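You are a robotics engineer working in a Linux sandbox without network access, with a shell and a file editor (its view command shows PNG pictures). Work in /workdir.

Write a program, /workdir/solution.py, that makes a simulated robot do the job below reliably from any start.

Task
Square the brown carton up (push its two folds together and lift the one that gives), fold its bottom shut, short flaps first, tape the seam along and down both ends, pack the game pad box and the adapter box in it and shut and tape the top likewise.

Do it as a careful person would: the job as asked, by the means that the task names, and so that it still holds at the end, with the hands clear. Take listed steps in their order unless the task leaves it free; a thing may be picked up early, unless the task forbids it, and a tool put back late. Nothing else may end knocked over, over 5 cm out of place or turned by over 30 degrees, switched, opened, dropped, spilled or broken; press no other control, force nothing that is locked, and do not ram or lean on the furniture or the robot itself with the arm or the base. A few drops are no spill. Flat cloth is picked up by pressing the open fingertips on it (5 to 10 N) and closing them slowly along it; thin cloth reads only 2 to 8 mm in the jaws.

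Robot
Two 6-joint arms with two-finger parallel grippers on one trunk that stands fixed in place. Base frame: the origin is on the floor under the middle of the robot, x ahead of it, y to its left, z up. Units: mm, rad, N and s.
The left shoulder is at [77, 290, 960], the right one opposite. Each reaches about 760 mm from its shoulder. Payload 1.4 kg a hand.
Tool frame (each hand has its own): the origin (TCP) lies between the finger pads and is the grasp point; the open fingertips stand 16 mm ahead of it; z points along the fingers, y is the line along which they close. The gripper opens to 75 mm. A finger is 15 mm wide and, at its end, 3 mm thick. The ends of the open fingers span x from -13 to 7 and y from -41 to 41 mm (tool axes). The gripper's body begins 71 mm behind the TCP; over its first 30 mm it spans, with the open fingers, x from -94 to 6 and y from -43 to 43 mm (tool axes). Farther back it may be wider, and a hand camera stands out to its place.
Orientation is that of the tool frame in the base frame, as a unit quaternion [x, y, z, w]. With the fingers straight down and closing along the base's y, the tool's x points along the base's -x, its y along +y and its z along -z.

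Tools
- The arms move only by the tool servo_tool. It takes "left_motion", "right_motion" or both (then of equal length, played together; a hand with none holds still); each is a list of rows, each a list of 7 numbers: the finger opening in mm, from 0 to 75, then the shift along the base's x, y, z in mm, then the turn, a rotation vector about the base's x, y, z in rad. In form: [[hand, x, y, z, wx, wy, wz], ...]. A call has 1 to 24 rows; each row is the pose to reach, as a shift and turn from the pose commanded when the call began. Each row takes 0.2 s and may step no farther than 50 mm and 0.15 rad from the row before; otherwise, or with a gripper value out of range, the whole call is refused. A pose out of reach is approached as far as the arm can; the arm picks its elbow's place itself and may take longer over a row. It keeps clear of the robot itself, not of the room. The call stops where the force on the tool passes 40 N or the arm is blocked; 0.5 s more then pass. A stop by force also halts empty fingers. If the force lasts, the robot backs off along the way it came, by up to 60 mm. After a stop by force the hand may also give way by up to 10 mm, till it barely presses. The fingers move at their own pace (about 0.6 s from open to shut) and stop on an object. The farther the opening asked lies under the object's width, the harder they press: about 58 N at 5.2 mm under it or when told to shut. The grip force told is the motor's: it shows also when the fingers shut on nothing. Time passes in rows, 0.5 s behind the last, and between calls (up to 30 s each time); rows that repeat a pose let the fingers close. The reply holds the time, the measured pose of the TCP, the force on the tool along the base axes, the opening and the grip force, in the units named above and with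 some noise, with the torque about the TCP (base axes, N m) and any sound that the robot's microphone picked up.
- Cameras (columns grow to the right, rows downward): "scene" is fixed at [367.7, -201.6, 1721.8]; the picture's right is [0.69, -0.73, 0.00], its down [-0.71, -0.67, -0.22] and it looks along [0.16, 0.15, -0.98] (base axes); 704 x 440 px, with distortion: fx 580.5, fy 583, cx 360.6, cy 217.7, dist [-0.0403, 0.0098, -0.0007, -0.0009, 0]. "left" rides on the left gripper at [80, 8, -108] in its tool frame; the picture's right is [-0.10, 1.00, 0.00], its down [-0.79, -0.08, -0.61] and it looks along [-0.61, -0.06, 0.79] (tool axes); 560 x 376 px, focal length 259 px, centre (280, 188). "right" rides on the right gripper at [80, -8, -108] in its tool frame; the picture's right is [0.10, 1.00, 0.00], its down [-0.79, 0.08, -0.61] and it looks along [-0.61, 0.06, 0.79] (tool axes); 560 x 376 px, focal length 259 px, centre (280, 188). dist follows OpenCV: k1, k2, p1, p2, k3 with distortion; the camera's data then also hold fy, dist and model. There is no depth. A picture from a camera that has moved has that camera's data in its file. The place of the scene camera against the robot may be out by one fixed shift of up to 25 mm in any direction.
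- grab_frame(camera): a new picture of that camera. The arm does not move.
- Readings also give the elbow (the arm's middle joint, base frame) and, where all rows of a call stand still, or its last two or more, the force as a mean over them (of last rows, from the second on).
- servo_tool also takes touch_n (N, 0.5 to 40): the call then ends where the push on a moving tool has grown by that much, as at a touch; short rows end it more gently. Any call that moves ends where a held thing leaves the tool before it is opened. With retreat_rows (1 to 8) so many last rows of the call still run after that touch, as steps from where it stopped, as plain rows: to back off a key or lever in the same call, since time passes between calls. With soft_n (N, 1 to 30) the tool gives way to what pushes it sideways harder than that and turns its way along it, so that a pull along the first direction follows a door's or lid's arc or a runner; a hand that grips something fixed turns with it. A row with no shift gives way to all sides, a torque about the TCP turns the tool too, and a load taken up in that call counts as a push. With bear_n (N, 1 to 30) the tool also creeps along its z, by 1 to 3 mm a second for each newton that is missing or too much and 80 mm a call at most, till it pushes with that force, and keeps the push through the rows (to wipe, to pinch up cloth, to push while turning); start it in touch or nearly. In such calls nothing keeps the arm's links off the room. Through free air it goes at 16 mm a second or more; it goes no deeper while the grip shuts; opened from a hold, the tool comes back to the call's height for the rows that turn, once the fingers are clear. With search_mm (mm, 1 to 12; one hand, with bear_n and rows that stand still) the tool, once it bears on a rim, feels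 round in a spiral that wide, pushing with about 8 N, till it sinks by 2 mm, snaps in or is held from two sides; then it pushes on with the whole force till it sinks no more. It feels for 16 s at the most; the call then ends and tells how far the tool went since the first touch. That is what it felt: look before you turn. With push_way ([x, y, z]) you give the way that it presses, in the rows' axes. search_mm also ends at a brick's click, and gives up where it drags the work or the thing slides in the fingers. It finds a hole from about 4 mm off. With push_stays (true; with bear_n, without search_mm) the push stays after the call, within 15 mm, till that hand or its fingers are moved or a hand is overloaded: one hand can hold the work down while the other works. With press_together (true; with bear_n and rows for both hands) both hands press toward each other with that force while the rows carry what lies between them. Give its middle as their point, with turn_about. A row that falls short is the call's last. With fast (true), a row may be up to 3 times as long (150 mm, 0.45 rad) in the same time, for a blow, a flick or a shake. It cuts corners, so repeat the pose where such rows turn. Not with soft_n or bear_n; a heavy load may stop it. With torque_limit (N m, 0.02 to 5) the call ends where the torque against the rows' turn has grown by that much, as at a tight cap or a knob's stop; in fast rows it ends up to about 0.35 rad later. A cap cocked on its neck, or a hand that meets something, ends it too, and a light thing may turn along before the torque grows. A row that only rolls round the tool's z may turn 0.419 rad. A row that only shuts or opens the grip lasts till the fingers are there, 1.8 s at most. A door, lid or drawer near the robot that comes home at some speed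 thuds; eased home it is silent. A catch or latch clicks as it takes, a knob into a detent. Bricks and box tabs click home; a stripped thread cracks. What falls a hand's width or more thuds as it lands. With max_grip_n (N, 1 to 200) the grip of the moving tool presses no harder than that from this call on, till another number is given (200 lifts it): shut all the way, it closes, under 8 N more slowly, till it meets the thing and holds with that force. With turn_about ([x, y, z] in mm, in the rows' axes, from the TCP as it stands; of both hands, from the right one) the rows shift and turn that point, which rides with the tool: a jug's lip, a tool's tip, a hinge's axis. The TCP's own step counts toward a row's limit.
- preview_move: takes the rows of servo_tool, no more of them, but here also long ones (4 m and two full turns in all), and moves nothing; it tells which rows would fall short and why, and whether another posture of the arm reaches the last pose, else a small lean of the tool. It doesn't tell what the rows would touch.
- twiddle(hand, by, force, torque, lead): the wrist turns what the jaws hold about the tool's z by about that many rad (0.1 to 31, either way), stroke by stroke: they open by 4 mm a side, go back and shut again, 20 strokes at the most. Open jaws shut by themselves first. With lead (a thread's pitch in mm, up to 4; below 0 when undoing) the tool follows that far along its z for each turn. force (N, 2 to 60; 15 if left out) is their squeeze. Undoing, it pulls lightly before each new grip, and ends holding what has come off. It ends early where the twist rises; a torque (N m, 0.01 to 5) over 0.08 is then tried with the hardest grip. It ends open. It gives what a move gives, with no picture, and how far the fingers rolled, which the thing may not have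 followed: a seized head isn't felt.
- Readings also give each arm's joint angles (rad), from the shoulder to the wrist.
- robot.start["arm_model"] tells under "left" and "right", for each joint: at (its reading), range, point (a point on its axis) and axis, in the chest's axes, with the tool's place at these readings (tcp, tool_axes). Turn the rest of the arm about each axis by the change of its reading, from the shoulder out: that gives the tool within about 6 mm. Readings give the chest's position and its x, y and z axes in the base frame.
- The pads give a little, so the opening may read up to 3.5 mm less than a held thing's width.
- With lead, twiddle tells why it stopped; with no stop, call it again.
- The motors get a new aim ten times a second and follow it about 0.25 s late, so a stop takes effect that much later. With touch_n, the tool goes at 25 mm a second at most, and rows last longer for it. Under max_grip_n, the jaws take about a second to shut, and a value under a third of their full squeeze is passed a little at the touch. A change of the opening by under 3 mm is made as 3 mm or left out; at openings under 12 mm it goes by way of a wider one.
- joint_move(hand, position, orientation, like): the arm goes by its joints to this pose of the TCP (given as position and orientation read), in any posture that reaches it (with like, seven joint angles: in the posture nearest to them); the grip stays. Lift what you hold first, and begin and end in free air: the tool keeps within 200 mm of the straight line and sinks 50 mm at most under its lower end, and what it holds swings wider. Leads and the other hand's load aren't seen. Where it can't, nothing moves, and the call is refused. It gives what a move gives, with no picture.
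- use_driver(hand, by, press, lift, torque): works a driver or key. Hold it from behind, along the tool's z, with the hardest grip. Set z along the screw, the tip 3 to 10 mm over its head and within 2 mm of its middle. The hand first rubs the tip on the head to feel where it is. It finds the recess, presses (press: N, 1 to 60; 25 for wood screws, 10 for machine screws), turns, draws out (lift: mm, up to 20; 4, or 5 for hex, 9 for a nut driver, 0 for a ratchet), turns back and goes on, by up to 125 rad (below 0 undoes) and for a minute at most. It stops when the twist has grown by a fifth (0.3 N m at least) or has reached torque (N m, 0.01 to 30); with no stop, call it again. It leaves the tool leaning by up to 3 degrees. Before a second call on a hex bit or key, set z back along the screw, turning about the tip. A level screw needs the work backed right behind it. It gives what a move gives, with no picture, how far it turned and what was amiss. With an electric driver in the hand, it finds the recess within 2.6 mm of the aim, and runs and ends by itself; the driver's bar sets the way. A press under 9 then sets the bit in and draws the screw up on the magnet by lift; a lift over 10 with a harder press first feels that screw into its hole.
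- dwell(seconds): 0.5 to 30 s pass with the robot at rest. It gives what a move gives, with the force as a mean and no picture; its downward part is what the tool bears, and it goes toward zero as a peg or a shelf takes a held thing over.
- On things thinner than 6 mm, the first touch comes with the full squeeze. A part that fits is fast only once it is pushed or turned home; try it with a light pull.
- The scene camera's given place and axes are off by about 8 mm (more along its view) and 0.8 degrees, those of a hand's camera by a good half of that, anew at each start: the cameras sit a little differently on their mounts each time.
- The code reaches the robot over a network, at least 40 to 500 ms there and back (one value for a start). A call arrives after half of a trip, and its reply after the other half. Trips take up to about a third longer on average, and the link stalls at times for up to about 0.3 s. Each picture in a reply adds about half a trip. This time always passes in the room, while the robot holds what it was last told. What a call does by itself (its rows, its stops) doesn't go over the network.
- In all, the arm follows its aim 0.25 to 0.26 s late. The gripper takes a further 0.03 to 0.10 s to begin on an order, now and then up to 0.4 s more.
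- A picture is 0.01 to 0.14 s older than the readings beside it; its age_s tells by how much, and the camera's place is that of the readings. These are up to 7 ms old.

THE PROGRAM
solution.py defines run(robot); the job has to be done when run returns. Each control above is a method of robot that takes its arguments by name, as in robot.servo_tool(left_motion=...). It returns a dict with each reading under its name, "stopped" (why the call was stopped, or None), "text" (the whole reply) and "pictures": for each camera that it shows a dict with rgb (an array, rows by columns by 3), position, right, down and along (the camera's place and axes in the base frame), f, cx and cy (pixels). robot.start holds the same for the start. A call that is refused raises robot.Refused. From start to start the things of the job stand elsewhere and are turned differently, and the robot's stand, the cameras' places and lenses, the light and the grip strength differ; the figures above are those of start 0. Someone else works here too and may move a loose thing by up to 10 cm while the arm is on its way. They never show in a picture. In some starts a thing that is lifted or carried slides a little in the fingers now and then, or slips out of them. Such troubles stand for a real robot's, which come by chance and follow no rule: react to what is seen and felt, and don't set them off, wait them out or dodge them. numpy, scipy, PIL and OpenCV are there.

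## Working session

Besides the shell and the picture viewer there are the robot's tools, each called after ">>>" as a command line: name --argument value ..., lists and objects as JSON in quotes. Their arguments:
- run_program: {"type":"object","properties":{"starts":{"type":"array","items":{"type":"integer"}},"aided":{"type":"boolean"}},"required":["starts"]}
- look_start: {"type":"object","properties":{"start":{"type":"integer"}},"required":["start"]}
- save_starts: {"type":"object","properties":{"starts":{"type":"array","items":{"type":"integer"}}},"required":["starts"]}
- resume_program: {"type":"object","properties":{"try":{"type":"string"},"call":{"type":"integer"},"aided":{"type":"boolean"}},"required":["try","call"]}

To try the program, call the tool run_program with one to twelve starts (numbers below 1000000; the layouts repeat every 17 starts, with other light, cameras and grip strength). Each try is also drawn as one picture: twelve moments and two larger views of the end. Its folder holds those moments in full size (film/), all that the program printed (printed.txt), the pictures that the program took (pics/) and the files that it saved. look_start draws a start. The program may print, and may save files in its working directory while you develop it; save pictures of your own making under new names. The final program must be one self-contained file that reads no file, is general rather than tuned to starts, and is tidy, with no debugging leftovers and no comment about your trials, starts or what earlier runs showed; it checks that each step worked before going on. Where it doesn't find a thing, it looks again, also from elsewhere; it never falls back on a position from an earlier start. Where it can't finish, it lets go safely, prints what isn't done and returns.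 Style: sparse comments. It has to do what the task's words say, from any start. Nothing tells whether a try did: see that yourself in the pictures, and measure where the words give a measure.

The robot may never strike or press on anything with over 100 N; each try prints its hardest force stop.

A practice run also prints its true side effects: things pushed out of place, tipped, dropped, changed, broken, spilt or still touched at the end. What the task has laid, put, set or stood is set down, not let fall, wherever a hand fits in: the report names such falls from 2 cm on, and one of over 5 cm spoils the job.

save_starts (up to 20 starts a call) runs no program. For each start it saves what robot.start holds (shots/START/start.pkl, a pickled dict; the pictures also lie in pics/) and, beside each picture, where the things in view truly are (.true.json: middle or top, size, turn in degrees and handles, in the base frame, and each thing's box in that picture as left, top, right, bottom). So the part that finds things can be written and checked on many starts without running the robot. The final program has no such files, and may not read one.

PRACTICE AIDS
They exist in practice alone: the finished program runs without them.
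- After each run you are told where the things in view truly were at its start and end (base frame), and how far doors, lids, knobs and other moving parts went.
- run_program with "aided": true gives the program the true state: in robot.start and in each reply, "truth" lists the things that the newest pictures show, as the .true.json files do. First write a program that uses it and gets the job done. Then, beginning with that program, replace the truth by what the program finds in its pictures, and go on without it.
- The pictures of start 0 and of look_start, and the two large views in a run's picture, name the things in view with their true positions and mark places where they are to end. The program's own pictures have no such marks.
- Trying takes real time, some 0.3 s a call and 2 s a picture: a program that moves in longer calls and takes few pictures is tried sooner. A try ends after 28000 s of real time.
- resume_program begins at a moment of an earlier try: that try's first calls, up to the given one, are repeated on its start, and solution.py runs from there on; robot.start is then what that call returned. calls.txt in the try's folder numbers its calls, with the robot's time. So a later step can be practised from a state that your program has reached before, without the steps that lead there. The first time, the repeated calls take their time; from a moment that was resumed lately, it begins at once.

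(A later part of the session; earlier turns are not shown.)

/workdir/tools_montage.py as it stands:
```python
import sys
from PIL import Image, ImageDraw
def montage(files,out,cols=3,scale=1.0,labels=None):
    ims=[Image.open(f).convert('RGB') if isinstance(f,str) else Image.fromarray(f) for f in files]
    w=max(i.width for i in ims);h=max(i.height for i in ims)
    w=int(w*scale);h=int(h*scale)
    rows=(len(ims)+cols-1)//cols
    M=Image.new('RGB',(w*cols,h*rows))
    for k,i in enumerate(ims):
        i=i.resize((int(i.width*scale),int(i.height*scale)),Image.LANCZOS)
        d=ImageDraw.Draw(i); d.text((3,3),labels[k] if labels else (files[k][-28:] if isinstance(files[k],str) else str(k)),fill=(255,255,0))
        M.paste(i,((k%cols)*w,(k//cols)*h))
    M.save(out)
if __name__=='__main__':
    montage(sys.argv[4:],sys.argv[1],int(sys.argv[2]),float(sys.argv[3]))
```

View /workdir/tmp/a.png

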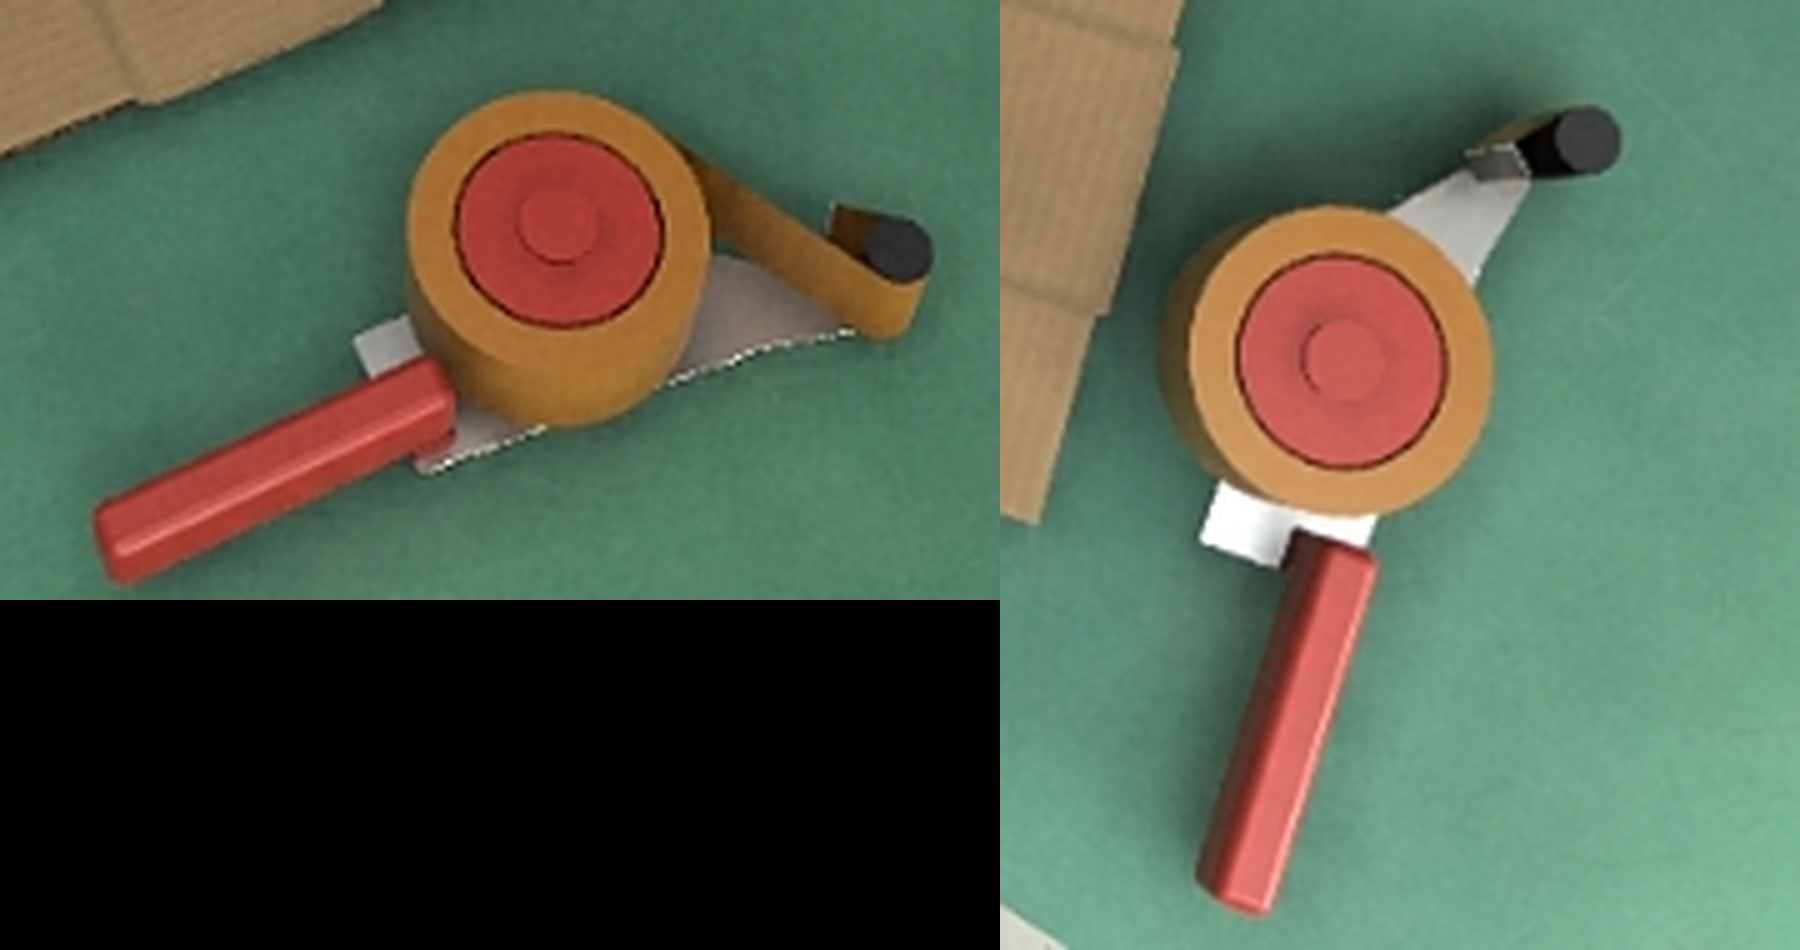

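```bash
cd /workdir; cat > solution.py <<'E'
import numpy as np, time
from scipy.spatial.transform import Rotation as Rot
def show(r):
    print({k:(v if k not in('pictures',) else list(v)) for k,v in r.items() if k not in('text','truth','arm_model')})
    print('TEXT',r['text'])
def frame(z,x):
    z=np.array(z,float);z/=np.linalg.norm(z);x=np.array(x,float);x-=z*(x@z);x/=np.linalg.norm(x)
    return np.c_[x,np.cross(z,x),z]
def run(robot):
    print([a for a in dir(robot) if not a.startswith('_')])
    print(robot.start['truth'])
    t=time.time()
    r=robot.servo_tool(left_motion=[[75,0,0,10,0,0,0],[75,0,0,20,0,0,0]]);show(r);print(time.time()-t)
    r=robot.preview_move(left_motion=[[75,600,0,10,0,0,0]]);show(r)
    def jm(h,p,R):
        try:
            r=robot.joint_move(hand=h,position=list(map(float,p)),orientation=Rot.from_matrix(R).as_quat().tolist())
            print(h,p,r[h+'_position'],r[h+'_orientation'],r[h+'_joint angles'],r[h+'_contact_force'],r['stopped'],r['time'])
            return r
        except robot.Refused as e: print('refused',e)
    r=jm('left',[560,20,1010],frame([0.6,-0.3,-0.7],[-0.7,0.3,-0.6]));show(r)
    r=robot.grab_frame(camera='left');show(r)
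    jm('left',[600,-20,1020],frame([1,-0.4,0],[0,0,1]));robot.grab_frame(camera='left')
    jm('left',[330,250,1000],frame([0,0,-1],[-1,0,0]))
    jm('right',[470,-490,860],frame([0,0,-1],[-1,0,0]));robot.grab_frame(camera='right')
    jm('right',[560,-500,850],frame([0,0,-1],[-1,0,0]));robot.grab_frame(camera='right')
    jm('right',[570,-470,850],frame([0,0,-1],[0,1,0]));robot.grab_frame(camera='right')
    jm('right',[500,-500,850],frame([0,0,-1],[0,-1,0]));robot.grab_frame(camera='right')
    r=robot.dwell(seconds=1);show(r)
    robot.grab_frame(camera='scene')
E
```

```text
(no output)
```

>>> run_program --starts '[15]' --aided true

```text
start 15: the program ran to its end; ended at 8 s after 17 calls; force stops 0; side effects: none; picture: runs/003_start15/film.png
truly, at the start (base frame, mm): brown carton middle [440.0, -85.0, 742.0], turned -90.0 degrees; game pad box middle [450.0, 125.0, 760.0], turned -90.0 degrees; brown carton inside top [395.0, -85.0, 823.0], turned -90.0 degrees; adapter box middle [450.0, 220.0, 765.0], turned -90.0 degrees; red tape gun middle [460.0, -494.0, 769.0], turned 0.0 degrees; brown carton right bottom flap middle [353.0, -275.0, 745.0], turned to -0.0 degrees (shut 90.0, open 0.0); brown carton back bottom flap middle [349.0, -245.0, 751.0], turned to 0.0 degrees (shut 90.0, open 0.0); brown carton left bottom flap middle [353.0, -55.0, 748.0], turned to 0.0 degrees (shut 90.0, open 0.0); brown carton left wall middle [440.0, -55.0, 748.0], turned to 2.0 degrees (shut 90.0, open 0.0); brown carton front bottom flap middle [349.0, -85.0, 742.0], turned to 0.0 degrees (shut 90.0, open 0.0); brown carton back wall middle [440.0, -245.0, 751.0], turned to 178.0 degrees (shut 90.0, open 0.0); brown carton left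 top flap middle [527.0, -55.0, 748.0], turned to 0.0 degrees (shut 90.0, open 0.0); brown carton front top flap middle [531.0, -85.0, 742.0], turned to 0.0 degrees (shut 90.0, open 0.0); brown carton back top flap middle [531.0, -245.0, 751.0], turned to 0.0 degrees (shut 90.0, open 0.0)
truly, at the end (base frame, mm): game pad box middle [450.0, 125.0, 760.0], turned -90.0 degrees; brown carton inside top [395.0, -85.0, 823.0], turned -90.0 degrees; adapter box middle [450.0, 220.0, 765.0], turned -90.0 degrees; red tape gun middle [460.0, -494.0, 769.0], turned 0.0 degrees; brown carton right top flap middle [528.0, -275.0, 745.0], turned to -0.0 degrees (shut 90.0, open 0.0); brown carton right wall middle [440.0, -275.0, 745.0], turned to 2.0 degrees (shut 90.0, open 0.0); brown carton back top flap middle [531.0, -245.0, 751.0], turned to 0.0 degrees (shut 90.0, open 0.0); brown carton back wall middle [440.0, -245.0, 751.0], turned to 178.0 degrees (shut 90.0, open 0.0); brown carton back bottom flap middle [349.0, -245.0, 751.0], turned to 0.0 degrees (shut 90.0, open 0.0); red phono plug middle [510.0, -839.0, 746.0], turned -180.0 degrees; brown carton left bottom flap middle [353.0, -55.0, 748.0], turned to 0.0 degrees (shut 90.0, open 0.0); brown carton left wall middle [440.0, -55.0, 748.0], turned to 2.0 degrees (shut 90.0, open 0.0); yellow phono plug middle [710.0, -849.0, 746.0], turned -180.0 degrees; brown carton front bottom flap middle [349.0, -85.0, 742.0], turned to 0.0 degrees (shut 90.0, open 0.0); brown carton front top flap middle [531.0, -85.0, 742.0], turned to 0.0 degrees (shut 90.0, open 0.0); brown carton left top flap middle [527.0, -55.0, 748.0], turned to 0.0 degrees (shut 90.0, open 0.0)
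truly, parts that move: brown carton right bottom flap turns from 90 (shut) to 0 (open) degrees: -0 at the start, -0 to -0 on the way, -0 at the end; brown carton back bottom flap turns from 90 (shut) to 0 (open) degrees: 0 at the start, 0 to 0 on the way, 0 at the end; brown carton left bottom flap turns from 90 (shut) to 0 (open) degrees: 0 at the start, 0 to 0 on the way, 0 at the end; brown carton left wall turns from 90 (shut) to 0 (open) degrees: 2 at the start, 2 to 2 on the way, 2 at the end; brown carton front bottom flap turns from 90 (shut) to 0 (open) degrees: 0 at the start, 0 to 0 on the way, 0 at the end; brown carton back wall turns from 90 (shut) to 0 (open) degrees: 178 at the start, 178 to 178 on the way, 178 at the end; brown carton left top flap turns from 90 (shut) to 0 (open) degrees: 0 at the start, 0 to 0 on the way, 0 at the end; brown carton front top flap turns from 90 (shut) to 0 (open) degrees: 0 at the start, 0 to 0 on the way, 0 at the end
 1.225, 1.581, -0.578]
right_elbow: [96.1, -322.9, 1222.9]
chest position: [0.1, 0.1, 960.1]
chest axes: [[1.0, -0.0001, 0.0], [0.0001, 1.0, 0.0], [0.0, 0.0, 1.0]]
{'stopped': None, 'taken': '', 'pictures': ['left']}
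TEXT taken
refused it found no way there; nothing moved
left [330, 250, 1000] [329.4, 251.4, 999.7] [0.001, 1.0, 0.004, -0.004] [0.159, 0.183, 0.0, 1.548, 1.421, 1.578, 0.157] [1.6, -1.2, -0.4] None 3.6
right [470, -490, 860] [470.3, -490.3, 861.3] [-0.001, 1.0, -0.002, 0.001] [-0.396, 0.983, 0.0, 0.848, 1.309, 1.573, -0.398] [-8.5, 3.3, -0.1] None 5.0
refused it found no way there; nothing moved
refused it found no way there; nothing moved
right [500, -500, 850] [499.6, -501.6, 848.1] [-0.705, 0.71, 0.003, -0.001] [-0.344, 0.86, 0.0, 1.122, 1.164, 1.571, -1.908] [3.6, -2.2, -0.5] None 6.7
{'stopped': None, 'time': 8.3, 'left_position': [329.3, 250.9, 999.5], 'left_orientation': [0.001, 1.0, 0.003, -0.004], 'left_contact_force': [1.2, -0.6, 0.5], 'left_mean force': [1.14, -0.31, 0.37], 'left_torque': [0.04, 0.06, 0.0], 'left_grip_width': 74.9, 'left_grip_force': 0.1, 'left_joint angles': [0.159, 0.183, 0.0, 1.548, 1.421, 1.576, 0.157], 'left_elbow': [126.8, 289.1, 1220.0], 'right_position': [498.0, -500.3, 846.8], 'right_orientation': [-0.706, 0.708, 0.002, -0.001], 'right_contact_force': [0.2, -0.2, -0.5], 'right_mean force': [1.84, -0.92, -0.33], 'right_torque': [0.0, 0.05, -0.05], 'right_grip_width': 74.9, 'right_grip_force': 0.1, 'right_joint angles': [-0.344, 0.85, 0.0, 1.148, 1.147, 1.571, -1.911], 'right_elbow': [266.2, -373.0, 1134.0], 'chest position': [0.1, 0.1, 960.1], 'chest axes': [[1.0, 0.0, 0.0], [0.0, 1.0, 0.0], [0.0, 0.0, 1.0]], 'pictures': []}
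TEXT time: 8.3
left_position: [329.3, 250.9, 999.5]
left_orientation: [0.001, 1.0, 0.003, -0.004]
left_contact_force: [1.2, -0.6, 0.5]
left_mean force: [1.14, -0.31, 0.37]
left_torque: [0.04, 0.06, 0.0]
left_grip_width: 74.9
left_grip_force: 0.1
left_joint angles: [0.159, 0.183, 0.0, 1.548, 1.421, 1.576, 0.157]
left_elbow: [126.8, 289.1, 1220.0]
right_position: [498.0, -500.3, 846.8]
right_orientation: [-0.706, 0.708, 0.002, -0.001]
right_contact_force: [0.2, -0.2, -0.5]
right_mean force: [1.84, -0.92, -0.33]
right_torque: [0.0, 0.05, -0.05]
right_grip_width: 74.9
right_grip_force: 0.1
right_joint angles: [-0.344, 0.85, 0.0, 1.148, 1.147, 1.571, -1.911]
right_elbow: [266.2, -373.0, 1134.0]
chest position: [0.1, 0.1, 960.1]
chest axes: [[1.0, 0.0, 0.0], [0.0, 1.0, 0.0], [0.0, 0.0, 1.0]]
```

```bash
cd /workdir; ls -R runs/003_start15 | head -40; cat runs/003_start15/calls.txt | cut -c1-200; cut -c1-700 runs/003_start15/printed.txt | head -60 | grep -v '^left_\|^right_\|^chest'; python3 tools_montage.py tmp/a.png 2 1.6 runs/003_start15/pics/00[1-9]*.png runs/003_start15/pics/01*.png
```

```text
runs/003_start15:
calls.txt
film
film.png
pics
printed.txt
solution.py

runs/003_start15/film:
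00_0s.png
01_0s.png
02_5s.png
03_5s.png
04_5s.png
05_5s.png
06_8s.png
07_8s.png
08_8s.png
09_8s.png
10_8s.png
11_8s.png

runs/003_start15/pics:
000_left.json
000_left.png
000_right.json
000_right.png
000_scene.json
000_scene.png
004_left.json
004_left.png
006_left.json
006_left.png
010_right.json
010_right.png
012_right.json
012_right.png
014_right.json
014_right.png
016_right.json
1 1.0 s servo_tool
2 1.0 s preview_move
3 2.2 s joint_move
4 2.2 s grab_frame
5 2.4 s grab_frame
6 3.6 s joint_move
7 5.0 s joint_move
8 5.1 s grab_frame
9 5.2 s grab_frame
10 5.4 s grab_frame
11 6.7 s joint_move
12 6.8 s grab_frame
13 8.3 s dwell
14 8.4 s grab_frame
['Refused', 'start']
[{'name': 'brown carton', 'centre': [440.0, -85.0, 742.0], 'size': [220.0, 101.0, 4.0], 'yaw': -90.0, 'tilt': 0, 'foot_top_z': [740.0, 743.0]}, {'name': 'game pad box', 'centre': [450.0, 125.0, 760.0], 'size': [56.0, 135.0, 40.0], 'yaw': -90.0, 'tilt': 0, 'foot_top_z': [740.0, 780.0]}, {'name': 'brown carton inside', 'top': [395.0, -85.0, 823.0], 'size': [208.0, 148.0], 'yaw': -90.0}, {'name': 'adapter box', 'centre': [450.0, 220.0, 765.0], 'size': [55.0, 90.0, 50.0], 'yaw': -90.0, 'tilt': 0, 'foot_top_z': [740.0, 790.0]}, {'name': 'red tape gun', 'centre': [460.0, -494.0, 769.0], 'size': [307.0, 125.0, 58.0], 'yaw': 0.0, 'tilt': 0, 'foot_top_z': [740.0, 798.0], 'handles': [[366.0, -512.0, 7
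{'stopped': None, 'time': 1.0, 'left_position': [345.0, 187.0, 977.9], 'left_orientation': [0.001, 1.0, 0.004, -0.008], 'left_contact_force': [-2.7, -0.1, -1.6], 'left_torque': [0.02, -0.02, 0.01], 'left_grip_width': 74.9, 'left_grip_force': 0.0, 'left_joint angles': [0.333, 0.307, 0.0, 1.48, 1.372, 1.574, 0.332], 'left_elbow': [154.2, 267.1, 1212.1], 'right_position': [262.3, -462.8, 958.3], 'right_orientation': [0.0, 1.0, -0.006, 0.0], 'right_contact_force': [0.3, -0.4, -0.2], 'right_torque': [0.02, -0.01, -0.01], 'right_grip_width': 74.9, 'right_grip_force': 0.0, 'right_joint angles': [-0.578, 0.086, 0.0, 1.822, 1.225, 1.581, -0.578], 'right_elbow': [96.1, -322.9, 1222.9], "left joints al
TEXT time: 1.0
left joints allow a turn about the tool's z of: [2.443, -1.745]
0.47006916999816895
{'stopped': None, 'left hand would fall short': 'row 1 (row 1: joint 4 at its end (1 is at the shoulder); short by 521.0 mm and 0.0 rad; no clear posture reaches the last pose from here)', 'pictures': []}
TEXT left hand would fall short: row 1 (row 1: joint 4 at its end (1 is at the shoulder); short by 521.0 mm and 0.0 rad; no clear posture reaches the last pose from here)
left [560, 20, 1010] [559.3, 19.0, 1014.1] [0.192, 0.906, -0.099, 0.363] [0.515, 0.702, 0.0, 0.888, 0.78, 1.6, 0.087] [-6.9, 3.9, -2.6] None 2.2
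{'stopped': None, 'time': 2.2, 'left_position': [559.3, 19.0, 1014.1], 'left_orientation': [0.192, 0.906, -0.099, 0.363], 'left_contact_force': [-6.9, 3.9, -2.6], 'left_torque': [0.0, -0.06, -0.01], 'left_grip_width': 74.9, 'left_grip_force': 0.1, 'left_joint angles': [0.515, 0.702, 0.0, 0.888, 0.78, 1.6, 0.087], 'left_elbow': [226.0, 205.9, 1161.8], 'right_position': [262.3, -462.9, 958.3], 'right_orientation': [0.0, 1.0, -0.006, 0.0], 'right_contact_force': [0.4, 0.5, -0.5], 'right_torque': [-0.03, 0.01, -0.01], 'right_grip_width': 74.9, 'right_grip_force': 0.0, 'right_joint angles': [-0.578, 0.086, 0.0, 1.822, 1.225, 1.581, -0.578], 'right_elbow': [96.1, -322.9, 1222.9], 'chest position':
TEXT time: 2.2
{'stopped': None, 'taken': '', 'pictures': ['left']}
TEXT taken
refused it found no way there; nothing moved
left [330, 250, 1000] [329.4, 251.4, 999.7] [0.001, 1.0, 0.004, -0.004] [0.159, 0.183, 0.0, 1.548, 1.421, 1.578, 0.157] [1.6, -1.2, -0.4] None 3.6
right [470, -490, 860] [470.3, -490.3, 861.3] [-0.001, 1.0, -0.002, 0.001] [-0.396, 0.983, 0.0, 0.848, 1.309, 1.573, -0.398] [-8.5, 3.3, -0.1] None 5.0
refused it found no way there; nothing moved
refused it found no way there; nothing moved
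right [500, -500, 850] [499.6, -501.6, 848.1] [-0.705, 0.71, 0.003, -0.001] [-0.344, 0.86, 0.0, 1.122, 1.164, 1.571, -1.908] [3.6, -2.2, -0.5] None 6.7
{'stopped': None, 'time': 8.3, 'left_position': [329.3, 250.9, 999.5], 'left_orientation': [0.001, 1.0, 0.003, -0.004], 'left_contact_force': [1.2, -0.6, 0.5], 'left_mean force': [1.14, -0.31, 0.37], 'left_torque': [0.04, 0.06, 0.0], 'left_grip_width': 74.9, 'left_grip_force': 0.1, 'left_joint angles': [0.159, 0.183, 0.0, 1.548, 1.421, 1.576, 0.157], 'left_elbow': [126.8, 289.1, 1220.0], 'right_position': [498.0, -500.3, 846.8], 'right_orientation': [-0.706, 0.708, 0.002, -0.001], 'right_contact_force': [0.2, -0.2, -0.5], 'right_mean force': [1.84, -0.92, -0.33], 'right_torque': [0.0, 0.05, -0.05], 'right_grip_width': 74.9, 'right_grip_force': 0.1, 'right_joint angles': [-0.344, 0.85, 0.0, 1
TEXT time: 8.3
```

View /workdir/runs/003_start15/film.png

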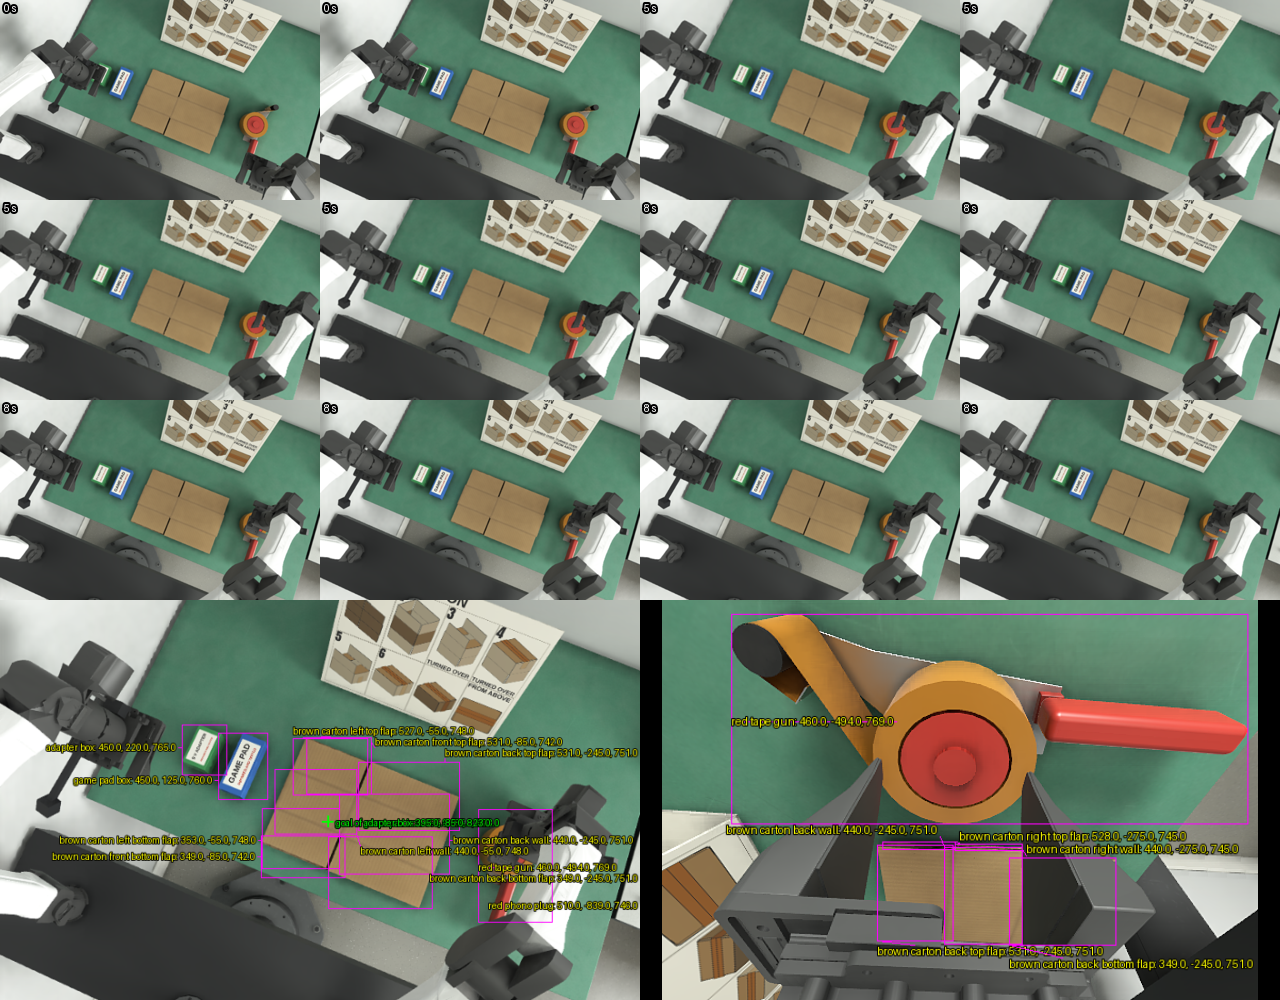

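```bash
cd /workdir; P=runs/003_start15/pics; python3 - <<'E'
from tools_montage import montage
from PIL import Image
import numpy as np
P='runs/003_start15/pics/'
montage([np.array(Image.open(P+f).convert('RGB'))[::-1,::-1].copy() for f in ['004_left.png','010_right.png']],'tmp/a.png',2,1.7)
E
grep -n "joints allow" runs/003_start15/printed.txt | head -3 | cut -c600-
```

```text
0.578, 0.086, 0.0, 1.822, 1.225, 1.581, -0.578], 'right_elbow': [96.1, -322.9, 1222.9], "left joints allow a turn about the tool's z of": [2.443, -1.745], 'chest position': [0.1, 0.1, 960.1], 'chest axes': [[1.0, 0.0, 0.0], [0.0, 1.0, 0.0], [0.0, 0.0, 1.0]], 'pictures': []}
```

View /workdir/tmp/a.png

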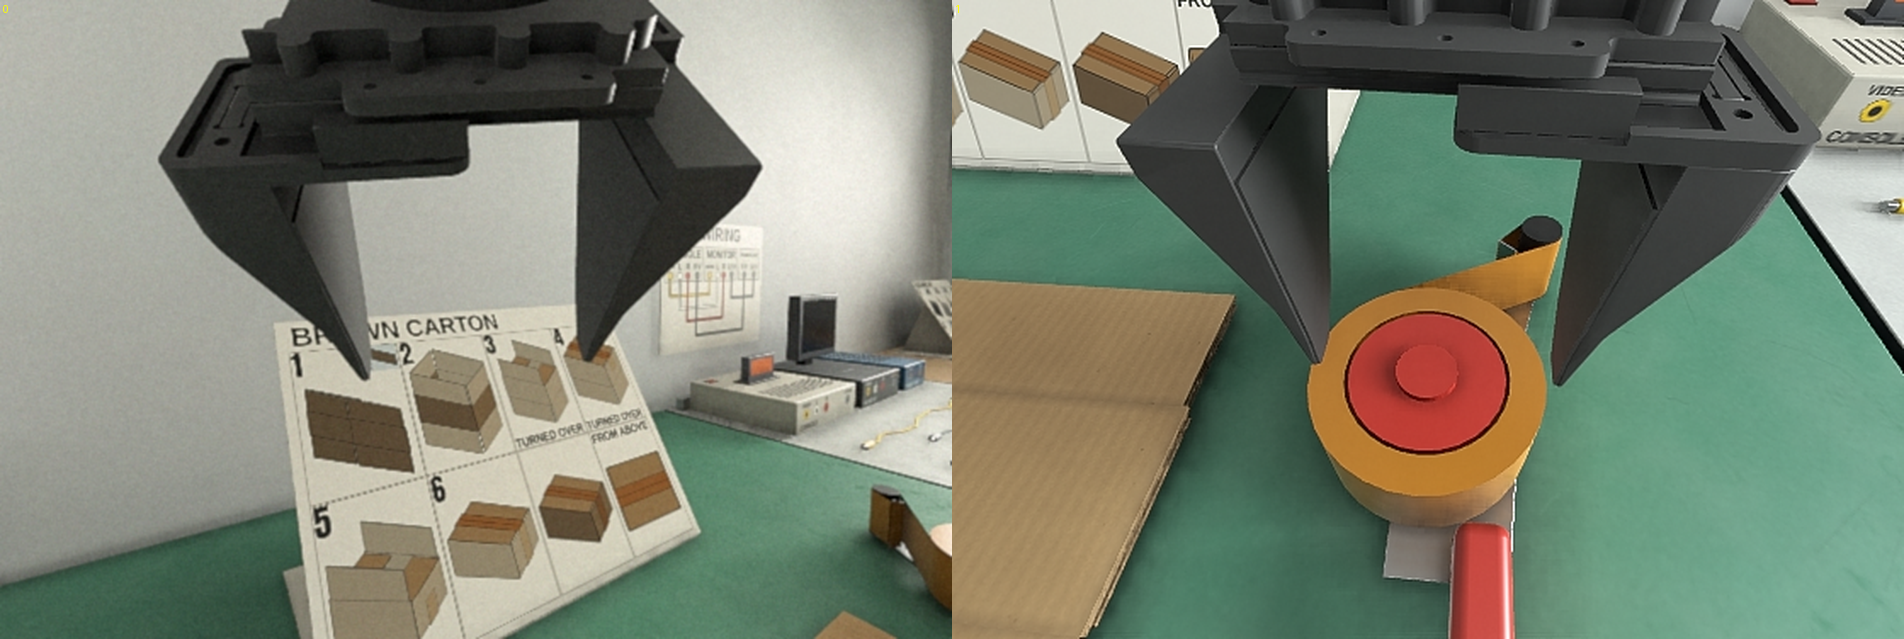

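```bash
mkdir -p /workdir/src && cd /workdir && cat > src/core.py <<'E'
import math

import cv2
import numpy as np
from scipy.optimize import least_squares
from scipy.spatial.transform import Rotation

HANDS = ("left", "right")
SIDE = {"left": 1.0, "right": -1.0}
X, Y, Z = np.eye(3)
rad = math.radians


class Failed(Exception):
    pass


# ---------------------------------------------------------------- geometry

def vec(*a):
    return np.array(a, float)


def unit(v):
    v = np.asarray(v, float)
    return v / np.linalg.norm(v)


def rot(v):
    return cv2.Rodrigues(np.asarray(v, float))[0]


def rotvec(R):
    return Rotation.from_matrix(R).as_rotvec()


def pose(p=(0, 0, 0), R=np.eye(3)):
    T = np.eye(4)
    T[:3, :3], T[:3, 3] = R, p
    return T


def inv(T):
    return pose(-T[:3, :3].T @ T[:3, 3], T[:3, :3].T)


def at(T, p):
    return np.asarray(p, float) @ T[:3, :3].T + T[:3, 3]


def shifted(T, d):
    return pose(T[:3, 3] + d, T[:3, :3])


def turned(T, w, about):
    R = rot(w)
    return pose(R @ (T[:3, 3] - about) + about, R @ T[:3, :3])


def aim(z, x):
    """Tool axes with the fingers along z and the camera's side toward x."""
    z = unit(z)
    x = unit(np.asarray(x, float) - z * np.dot(x, z))
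    return np.c_[x, np.cross(z, x), z]


def blend(A, B, t):
    w = rotvec(B[:3, :3] @ A[:3, :3].T)
    return pose(A[:3, 3] + t * (B[:3, 3] - A[:3, 3]), rot(w * t) @ A[:3, :3])


def gap(A, B):
    return np.linalg.norm(A[:3, 3] - B[:3, 3]), np.linalg.norm(rotvec(A[:3, :3] @ B[:3, :3].T))


def wrap(a, period=2 * math.pi):
    return (a + period / 2) % period - period / 2


# ---------------------------------------------------------------- arm model

UPPER, FORE, FORE_BEND, WRIST, TOOL = 264.0, 252.3, 0.2401, 74.0, vec(43.8, 0, 166.4)
LOW = vec(-2.583, -1.536, 0.035, -1.536, 0.035, -2.059)
HIGH = vec(3.019, 2.059, 3.054, 1.536, 3.107, 2.059)


def joints_for(hand, T):
    """Joint angles and the room left to the nearest limit (negative: out of reach)."""
    s, R = SIDE[hand], T[:3, :3]
    w = T[:3, 3] - R @ TOOL - vec(60, 300 * s, 960)
    yaw = math.atan2(w[1], w[0])
    out, side = vec(math.cos(yaw), math.sin(yaw), 0), vec(-math.sin(yaw), math.cos(yaw), 0)
    pitch = math.atan2(R[:, 2] @ out, R[2, 2]) % (2 * math.pi)
    swing = math.asin(np.clip(R[:, 2] @ side, -1, 1))
    r, h = w @ out - 20 - WRIST * math.sin(pitch), w[2] - WRIST * math.cos(pitch)
    c = (r * r + h * h - UPPER ** 2 - FORE ** 2) / (2 * UPPER * FORE)
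    bend = math.acos(np.clip(c, -1, 1))
    q2 = math.atan2(r, h) - math.atan2(FORE * math.sin(bend), UPPER + FORE * math.cos(bend))
    q3 = bend + FORE_BEND
    x0 = out * math.cos(pitch) - Z * math.sin(pitch)
    roll = math.atan2(np.cross(x0, R[:, 0]) @ R[:, 2], x0 @ R[:, 0])
    q = vec(-s * yaw, q2, q3, pitch - q2 - q3, math.pi / 2 + s * swing, -s * roll)
    return q, min((q - LOW).min(), (HIGH - q).min(), (0.97 - c) * 2)


def links_for(hand, q):
    """Shoulder, elbow, wrist and wrist centre, and the tool's pose."""
    s = SIDE[hand]
    yaw = -s * q[0]
    out, side = vec(math.cos(yaw), math.sin(yaw), 0), vec(-math.sin(yaw), math.cos(yaw), 0)
    pts = [vec(60, 300 * s, 960) + 20 * out]
    pitch = q[1] + q[2] + q[3]
    for length, a in ((UPPER, q[1]), (FORE, q[1] + q[2] - FORE_BEND), (WRIST, pitch)):
        pts.append(pts[-1] + length * (out * math.sin(a) + Z * math.cos(a)))
    swing = s * (q[4] - math.pi / 2)
    z = (out * math.sin(pitch) + Z * math.cos(pitch)) * math.cos(swing) + side * math.sin(swing)
    R = aim(z, rot(-s * q[5] * z) @ (out * math.cos(pitch) - Z * math.sin(pitch)))
    return np.array(pts), pose(pts[-1] + R @ TOOL, R)


# ---------------------------------------------------------------- motion

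class Arms:
    def __init__(self, robot):
        self.robot = robot
        self.now, self.force, self.width, self.q = {}, {}, {}, {}
        self.read(robot.start)
        self.cmd = dict(self.now)
        self.grip = {h: 75.0 for h in HANDS}

    def read(self, reply):
        self.reply = reply
        for h in HANDS:
            if h + "_position" in reply:
                self.now[h] = pose(reply[h + "_position"], Rotation.from_quat(reply[h + "_orientation"]).as_matrix())
                self.force[h] = np.array(reply.get(h + "_mean force", reply[h + "_contact_force"]), float)
                self.width[h] = reply[h + "_grip_width"]
                self.q[h] = np.delete(reply[h + "_joint angles"], 2)
        return reply

    def play(self, tracks, grip=None, **options):
        """Runs through lists of poses, one a row. Returns why it stopped, if it did."""
        self.grip.update(grip or {})
        n = max(len(t) for t in tracks.values())
        tracks = {h: list(t) + [t[-1]] * (n - len(t)) for h, t in tracks.items()}
        for i in range(0, n, 24):
            rows = {}
            for h, track in tracks.items():
                A = self.cmd[h]
                rows[h + "_motion"] = [
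                    [float(self.grip[h]), *map(float, T[:3, 3] - A[:3, 3]), *map(float, rotvec(T[:3, :3] @ A[:3, :3].T))]
                    for T in track[i:i + 24]]
            stopped = self.read(self.robot.servo_tool(**rows, **options))["stopped"]
            for h, track in tracks.items():
                self.cmd[h] = self.now[h] if stopped else track[i:i + 24][-1]
            if stopped:
                return stopped
        return None

    def go(self, step=30.0, turn=0.11, rest=0, grip=None, options=None, **ways):
        """Moves each hand straight through its poses; the hands keep in step."""
        ways = {h: [self.cmd[h]] + (list(w) if isinstance(w, list) else [w]) for h, w in ways.items()}
        legs = max(len(w) for w in ways.values())
        ways = {h: w + [w[-1]] * (legs - len(w)) for h, w in ways.items()}
        tracks = {h: [] for h in ways}
        for k in range(1, legs):
            gaps = [gap(w[k - 1], w[k]) for w in ways.values()]
            n = max(1, math.ceil(max(max(d / step, a / turn) for d, a in gaps)))
            for h, w in ways.items():
                tracks[h] += [blend(w[k - 1], w[k], (i + 1) / n) for i in range(n)]
        return self.play({h: t + [t[-1]] * rest for h, t in tracks.items()}, grip, **(options or {}))

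    def fingers(self, rest=3, options=None, **widths):
        return self.play({h: [self.cmd[h]] * rest for h in widths}, widths, **(options or {}))

    def swing(self, grip=None, **goals):
        """Moves through free air along straight lines in joint space."""
        ends = {h: (joints_for(h, self.cmd[h])[0], joints_for(h, T)[0]) for h, T in goals.items()}
        ways = {h: [links_for(h, a + (b - a) * t)[1] for t in np.linspace(0, 1, 41)] for h, (a, b) in ends.items()}
        worst = max(max(d / 42, a / 0.12) for w in ways.values() for d, a in map(gap, w, w[1:]))
        n = max(1, math.ceil(worst * 40))
        tracks = {h: [links_for(h, a + (b - a) * (i + 1) / n)[1] for i in range(n)] for h, (a, b) in ends.items()}
        return self.play(tracks, grip)
E
cat > src/dbg.py <<'E'

# ---- development only
import os, json, pickle
_LOG=open('log.txt','a')
def log(*a):
    with np.printoptions(precision=1,suppress=True,linewidth=200):
        print(*a,file=_LOG,flush=True)
def st(A,tag='',hands=HANDS):
    for h in hands:
        d=A.now[h][:3,3]-A.cmd[h][:3,3]; w=np.degrees(rotvec(A.now[h][:3,:3]@A.cmd[h][:3,:3].T))
        log(f"{tag} t={A.reply.get('time')} {h[0]}",A.now[h][:3,3],'err',d,w,'F',A.force[h],'w',A.width[h],A.reply.get('stopped') or '',*[f'{k}={v}' for k,v in A.reply.items() if 'sound' in k or 'hear' in k])
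TRUTH={}
_N=[0]
def snap(A,tag,cams=('scene',),names=None):
    for c in cams:
        r=A.robot.grab_frame(camera=c)
        _N[0]+=1
        cv2.imwrite(f's{_N[0]:02d}_{tag}_{c}.jpg',r['pictures'][c]['rgb'][:,:,::-1] if c=='scene' else r['pictures'][c]['rgb'][::-1,::-1,::-1])
        seen={t['name']:t for t in r.get('truth',[])}
        TRUTH.update(seen)
        log('  ',tag,c,' '.join(n.replace('brown carton ','').replace(' flap','').replace('bottom','B').replace('top','T').replace(' ','')+'='+str(t['now']) for n,t in sorted(seen.items()) if 'now' in t),
            [(n,t.get('centre',t.get('top')),t.get('yaw'),t.get('tilt')) for n,t in seen.items() if n in (names or ('brown carton','brown carton inside'))])
    return r
def reach(h,Ts,tag=''):
    m=[joints_for(h,T)[1] for T in Ts]
    if min(m)<0.03: log('REACH',tag,h,np.round(m,2).tolist())
E
cat > mk.sh <<'E'
#!/bin/bash
# usage: mk.sh parts... -> solution.py
cd /workdir; cat "$@" > solution.py; python3 -m py_compile solution.py
E
chmod +x mk.sh
cat > show.py <<'E'
import sys,glob,os
from tools_montage import montage
d=sorted(glob.glob('runs/*'),key=lambda s:int(s.split('/')[1].split('_')[0]))[-1] if len(sys.argv)<2 or sys.argv[1]=='-' else glob.glob('runs/%03d_*'%int(sys.argv[1]))[0]
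cols=int(sys.argv[2]) if len(sys.argv)>2 else 4
sc=float(sys.argv[3]) if len(sys.argv)>3 else 0.6
pat=sys.argv[4:] or ['']
fs=sorted(f for f in glob.glob(d+'/**/s[0-9]*.jpg',recursive=True) if any(p in os.path.basename(f) for p in pat))
print(d,len(fs))
if fs: montage(fs,'tmp/a.png',cols,sc,[os.path.basename(f)[:-4] for f in fs])
for f in glob.glob(d+'/**/log.txt',recursive=True):
    if not os.environ.get('Q'): print(open(f).read())
E
python3 - <<'E'
import pickle,sys
sys.path.insert(0,'src')
from core import *
np.set_printoptions(precision=3,suppress=True)
for s in (0,3,15):
    d=pickle.load(open(f'shots/{s}/start.pkl','rb'))
    for h in HANDS:
        T=pose(d[h+'_position'],Rotation.from_quat(d[h+'_orientation']).as_matrix())
        q,m=joints_for(h,T); print(q-np.delete(d[h+'_joint angles'],2),m,gap(links_for(h,q)[1],T))
T=pose([559.3, 19.0, 1014.1],Rotation.from_quat([0.192, 0.906, -0.099, 0.363]).as_matrix());print(joints_for('left',T),[0.515, 0.702, 0.888, 0.78, 1.6, 0.087])
T=pose([499.6, -501.6, 848.1],Rotation.from_quat([-0.705, 0.71, 0.003, -0.001]).as_matrix());print(joints_for('right',T),[-0.344, 0.86, 1.122, 1.164, 1.571, -1.908])
E
python3 -c "import numba" ; python3 -c "import matplotlib"; which gcc g++ cc
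```

```text
[ 0.    -0.002  0.003 -0.001 -0.     0.   ] 0.14769104500703545 (np.float64(1.6077746776921858e-13), np.float64(2.0227292465969618e-16))
[ 0.001 -0.002  0.002 -0.003 -0.    -0.001] 0.048315540582202665 (np.float64(1.1718571004216928e-13), np.float64(5.098012095536375e-16))
[-0.001 -0.002  0.001  0.    -0.002 -0.003] 0.26378927598239854 (np.float64(1.757785650632539e-13), np.float64(6.65148958511921e-16))
[-0.    -0.     0.    -0.    -0.002 -0.   ] 0.25144181680797484 (np.float64(1.302446348448666e-13), np.float64(2.2903353913337684e-16))
[-0.    -0.004  0.005 -0.003 -0.001 -0.001] 0.24388369668877719 (np.float64(1.1368683772161603e-13), np.float64(3.702474371825181e-17))
[-0.001 -0.001  0.     0.002 -0.    -0.001] 0.308555965108803 (np.float64(1.9691137908567693e-13), np.float64(6.362177030211833e-16))
(array([0.514, 0.702, 0.888, 0.78 , 1.598, 0.085]), np.float64(0.34551834452865826)) [0.515, 0.702, 0.888, 0.78, 1.6, 0.087]
(array([-0.345,  0.861,  1.122,  1.164,  1.57 , -1.908]), np.float64(0.1505778579408732)) [-0.344, 0.86, 1.122, 1.164, 1.571, -1.908]Traceback (most recent call last):
  File "<string>", line 1, in <module>
    import numba
ModuleNotFoundError: No module named 'numba'
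Traceback (most recent call last):
  File "<string>", line 1, in <module>
    import matplotlib
ModuleNotFoundError: No module named 'matplotlib'
which: no gcc in (/usr/local/sbin:/usr/local/bin:/usr/sbin:/usr/bin:/sbin:/bin)
which: no g++ in (/usr/local/sbin:/usr/local/bin:/usr/sbin:/usr/bin:/sbin:/bin)
which: no cc in (/usr/local/sbin:/usr/local/bin:/usr/sbin:/usr/bin:/sbin:/bin)
```

```bash
cd /workdir && cat > src/e1.py <<'E'

def tip(p,R,y=0.0,z=16.0):
    return pose(np.asarray(p,float)-R@vec(-3,y,z),R)
def lean(b):  # fingers down, leaning so that they point toward +y by b degrees
    return aim((0,math.sin(rad(b)),-math.cos(rad(b))),-X)
def run(robot):
    A=Arms(robot)
    L=lambda y,z,b=-30: tip((440,y,z),lean(b))
    Rr=lambda y,z,b=35: tip((440,y,z),lean(b),-37.5)
    A.swing(left=L(45,860),right=Rr(-375,860),grip={'left':0})
    log(A.q, joints_for('left',A.now['left']),joints_for('right',A.now['right']))
    A.go(left=L(45,765),right=Rr(-370,765),rest=1); st(A,'above')
    snap(A,'above',('left','right','scene'))
    for h,f,y in (('left',L,45),('right',Rr,-370)):
        A.go(step=3,options=dict(touch_n=4),**{h:f(y,725)}); st(A,'touch',[h]); log(A.reply['text'][:0], at(A.now[h],vec(-3,0 if h=='left' else -37.5,16)))
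    zl=at(A.now['left'],vec(-3,0,16))[2]; zr=at(A.now['right'],vec(-3,-37.5,16))[2]
    A.go(left=L(45,zl+2),right=Rr(-370,zr+2),step=5,rest=2); st(A,'low')
    for d in (10,15,20,25,30):
        A.go(left=L(45-d,zl+2),right=Rr(-370+d,zr+2),step=3,rest=2); st(A,f'push{d}')
    snap(A,'pushed',('left','right','scene'))
    for th in (10,20,35,50,70,90):
        c,s=math.cos(rad(th)),math.sin(rad(th))
        A.go(right=Rr(-195+12-157*c,zr+2+157*s-5,35-th/4),step=6,rest=2); st(A,f'th{th}')
        snap(A,f'th{th}')
    snap(A,'up',('left','right'))
    A.go(right=shifted(A.cmd['right'],vec(0,-90,50)),step=10,rest=2); st(A,'rel')
    snap(A,'rel')
    robot.dwell(seconds=5)
    snap(A,'rel5')
E
./mk.sh src/core.py src/dbg.py src/e1.py
```

```text
(no output)
```

>>> run_program --starts '[15]' --aided true

```text
start 15: the program ran to its end; ended at 39 s after 34 calls; force stops 0; side effects: none; picture: runs/004_start15/film.png
truly, at the start (base frame, mm): brown carton middle [440.0, -85.0, 742.0], turned -90.0 degrees; game pad box middle [450.0, 125.0, 760.0], turned -90.0 degrees; brown carton inside top [395.0, -85.0, 823.0], turned -90.0 degrees; adapter box middle [450.0, 220.0, 765.0], turned -90.0 degrees; red tape gun middle [460.0, -494.0, 769.0], turned 0.0 degrees; brown carton right bottom flap middle [353.0, -275.0, 745.0], turned to -0.0 degrees (shut 90.0, open 0.0); brown carton back bottom flap middle [349.0, -245.0, 751.0], turned to 0.0 degrees (shut 90.0, open 0.0); brown carton left bottom flap middle [353.0, -55.0, 748.0], turned to 0.0 degrees (shut 90.0, open 0.0); brown carton left wall middle [440.0, -55.0, 748.0], turned to 2.0 degrees (shut 90.0, open 0.0); brown carton front bottom flap middle [349.0, -85.0, 742.0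], turned to 0.0 degrees (shut 90.0, open 0.0); brown carton back wall middle [440.0, -245.0, 751.0], turned to 178.0 degrees (shut 90.0, open 0.0); brown carton left top flap middle [527.0, -55.0, 748.0], turned to 0.0 degrees (shut 90.0, open 0.0); brown carton front top flap middle [531.0, -85.0, 742.0], turned to 0.0 degrees (shut 90.0, open 0.0); brown carton back top flap middle [531.0, -245.0, 751.0], turned to 0.0 degrees (shut 90.0, open 0.0)
truly, at the end (base frame, mm): brown carton middle [440.0, -85.0, 742.0], turned -90.0 degrees; game pad box middle [450.0, 125.0, 760.0], turned -90.0 degrees; brown carton inside top [395.0, -85.0, 823.0], turned -90.0 degrees; adapter box middle [450.0, 220.0, 765.0], turned -90.0 degrees; brown carton left wall middle [440.0, -55.0, 748.0], turned to 2.0 degrees (shut 90.0, open 0.0); brown carton left bottom flap middle [353.0, -55.0, 748.0], turned to 0.0 degrees (shut 90.0, open 0.0); brown carton left top flap middle [527.0, -55.0, 748.0], turned to 0.0 degrees (shut 90.0, open 0.0); brown carton front bottom flap middle [349.0, -85.0, 742.0], turned to 0.0 degrees (shut 90.0, open 0.0); brown carton front top flap middle [531.0, -85.0, 742.0], turned to 0.0 degrees (shut 90.0, open 0.0); brown carton back wall middle [440.0, -245.0, 751.0], turned to 178.0 degrees (shut 90.0, open 0.0); brown carton back bottom flap middle [349.0, -245.0, 751.0], turned to 0.0 degrees (shut 90.0, open 0.0); brown carton back top flap middle [531.0, -245.0, 751.0], turned to 0.0 degrees (shut 90.0, open 0.0); red tape gun middle [460.0, -494.0, 769.0], turned 0.0 degrees; leaflet middle [810.0, -165.0, 873.0], turned -90.0 degrees
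truly, parts that move: brown carton right bottom flap turns from 90 (shut) to 0 (open) degrees: -0 at the start, -0 to -0 on the way, -0 at the end; brown carton back bottom flap turns from 90 (shut) to 0 (open) degrees: 0 at the start, 0 to 0 on the way, 0 at the end; brown carton left bottom flap turns from 90 (shut) to 0 (open) degrees: 0 at the start, 0 to 0 on the way, 0 at the end; brown carton left wall turns from 90 (shut) to 0 (open) degrees: 2 at the start, 2 to 2 on the way, 2 at the end; brown carton front bottom flap turns from 90 (shut) to 0 (open) degrees: 0 at the start, 0 to 0 on the way, 0 at the end; brown carton back wall turns from 90 (shut) to 0 (open) degrees: 178 at the start, 178 to 178 on the way, 178 at the end; brown carton left top flap turns from 90 (shut) to 0 (open) degrees: 0 at the start, 0 to 0 on the way, 0 at the end; brown carton front top flap turns from 90 (shut) to 0 (open) degrees: 0 at the start, 0 to 0 on the way, 0 at the end
```

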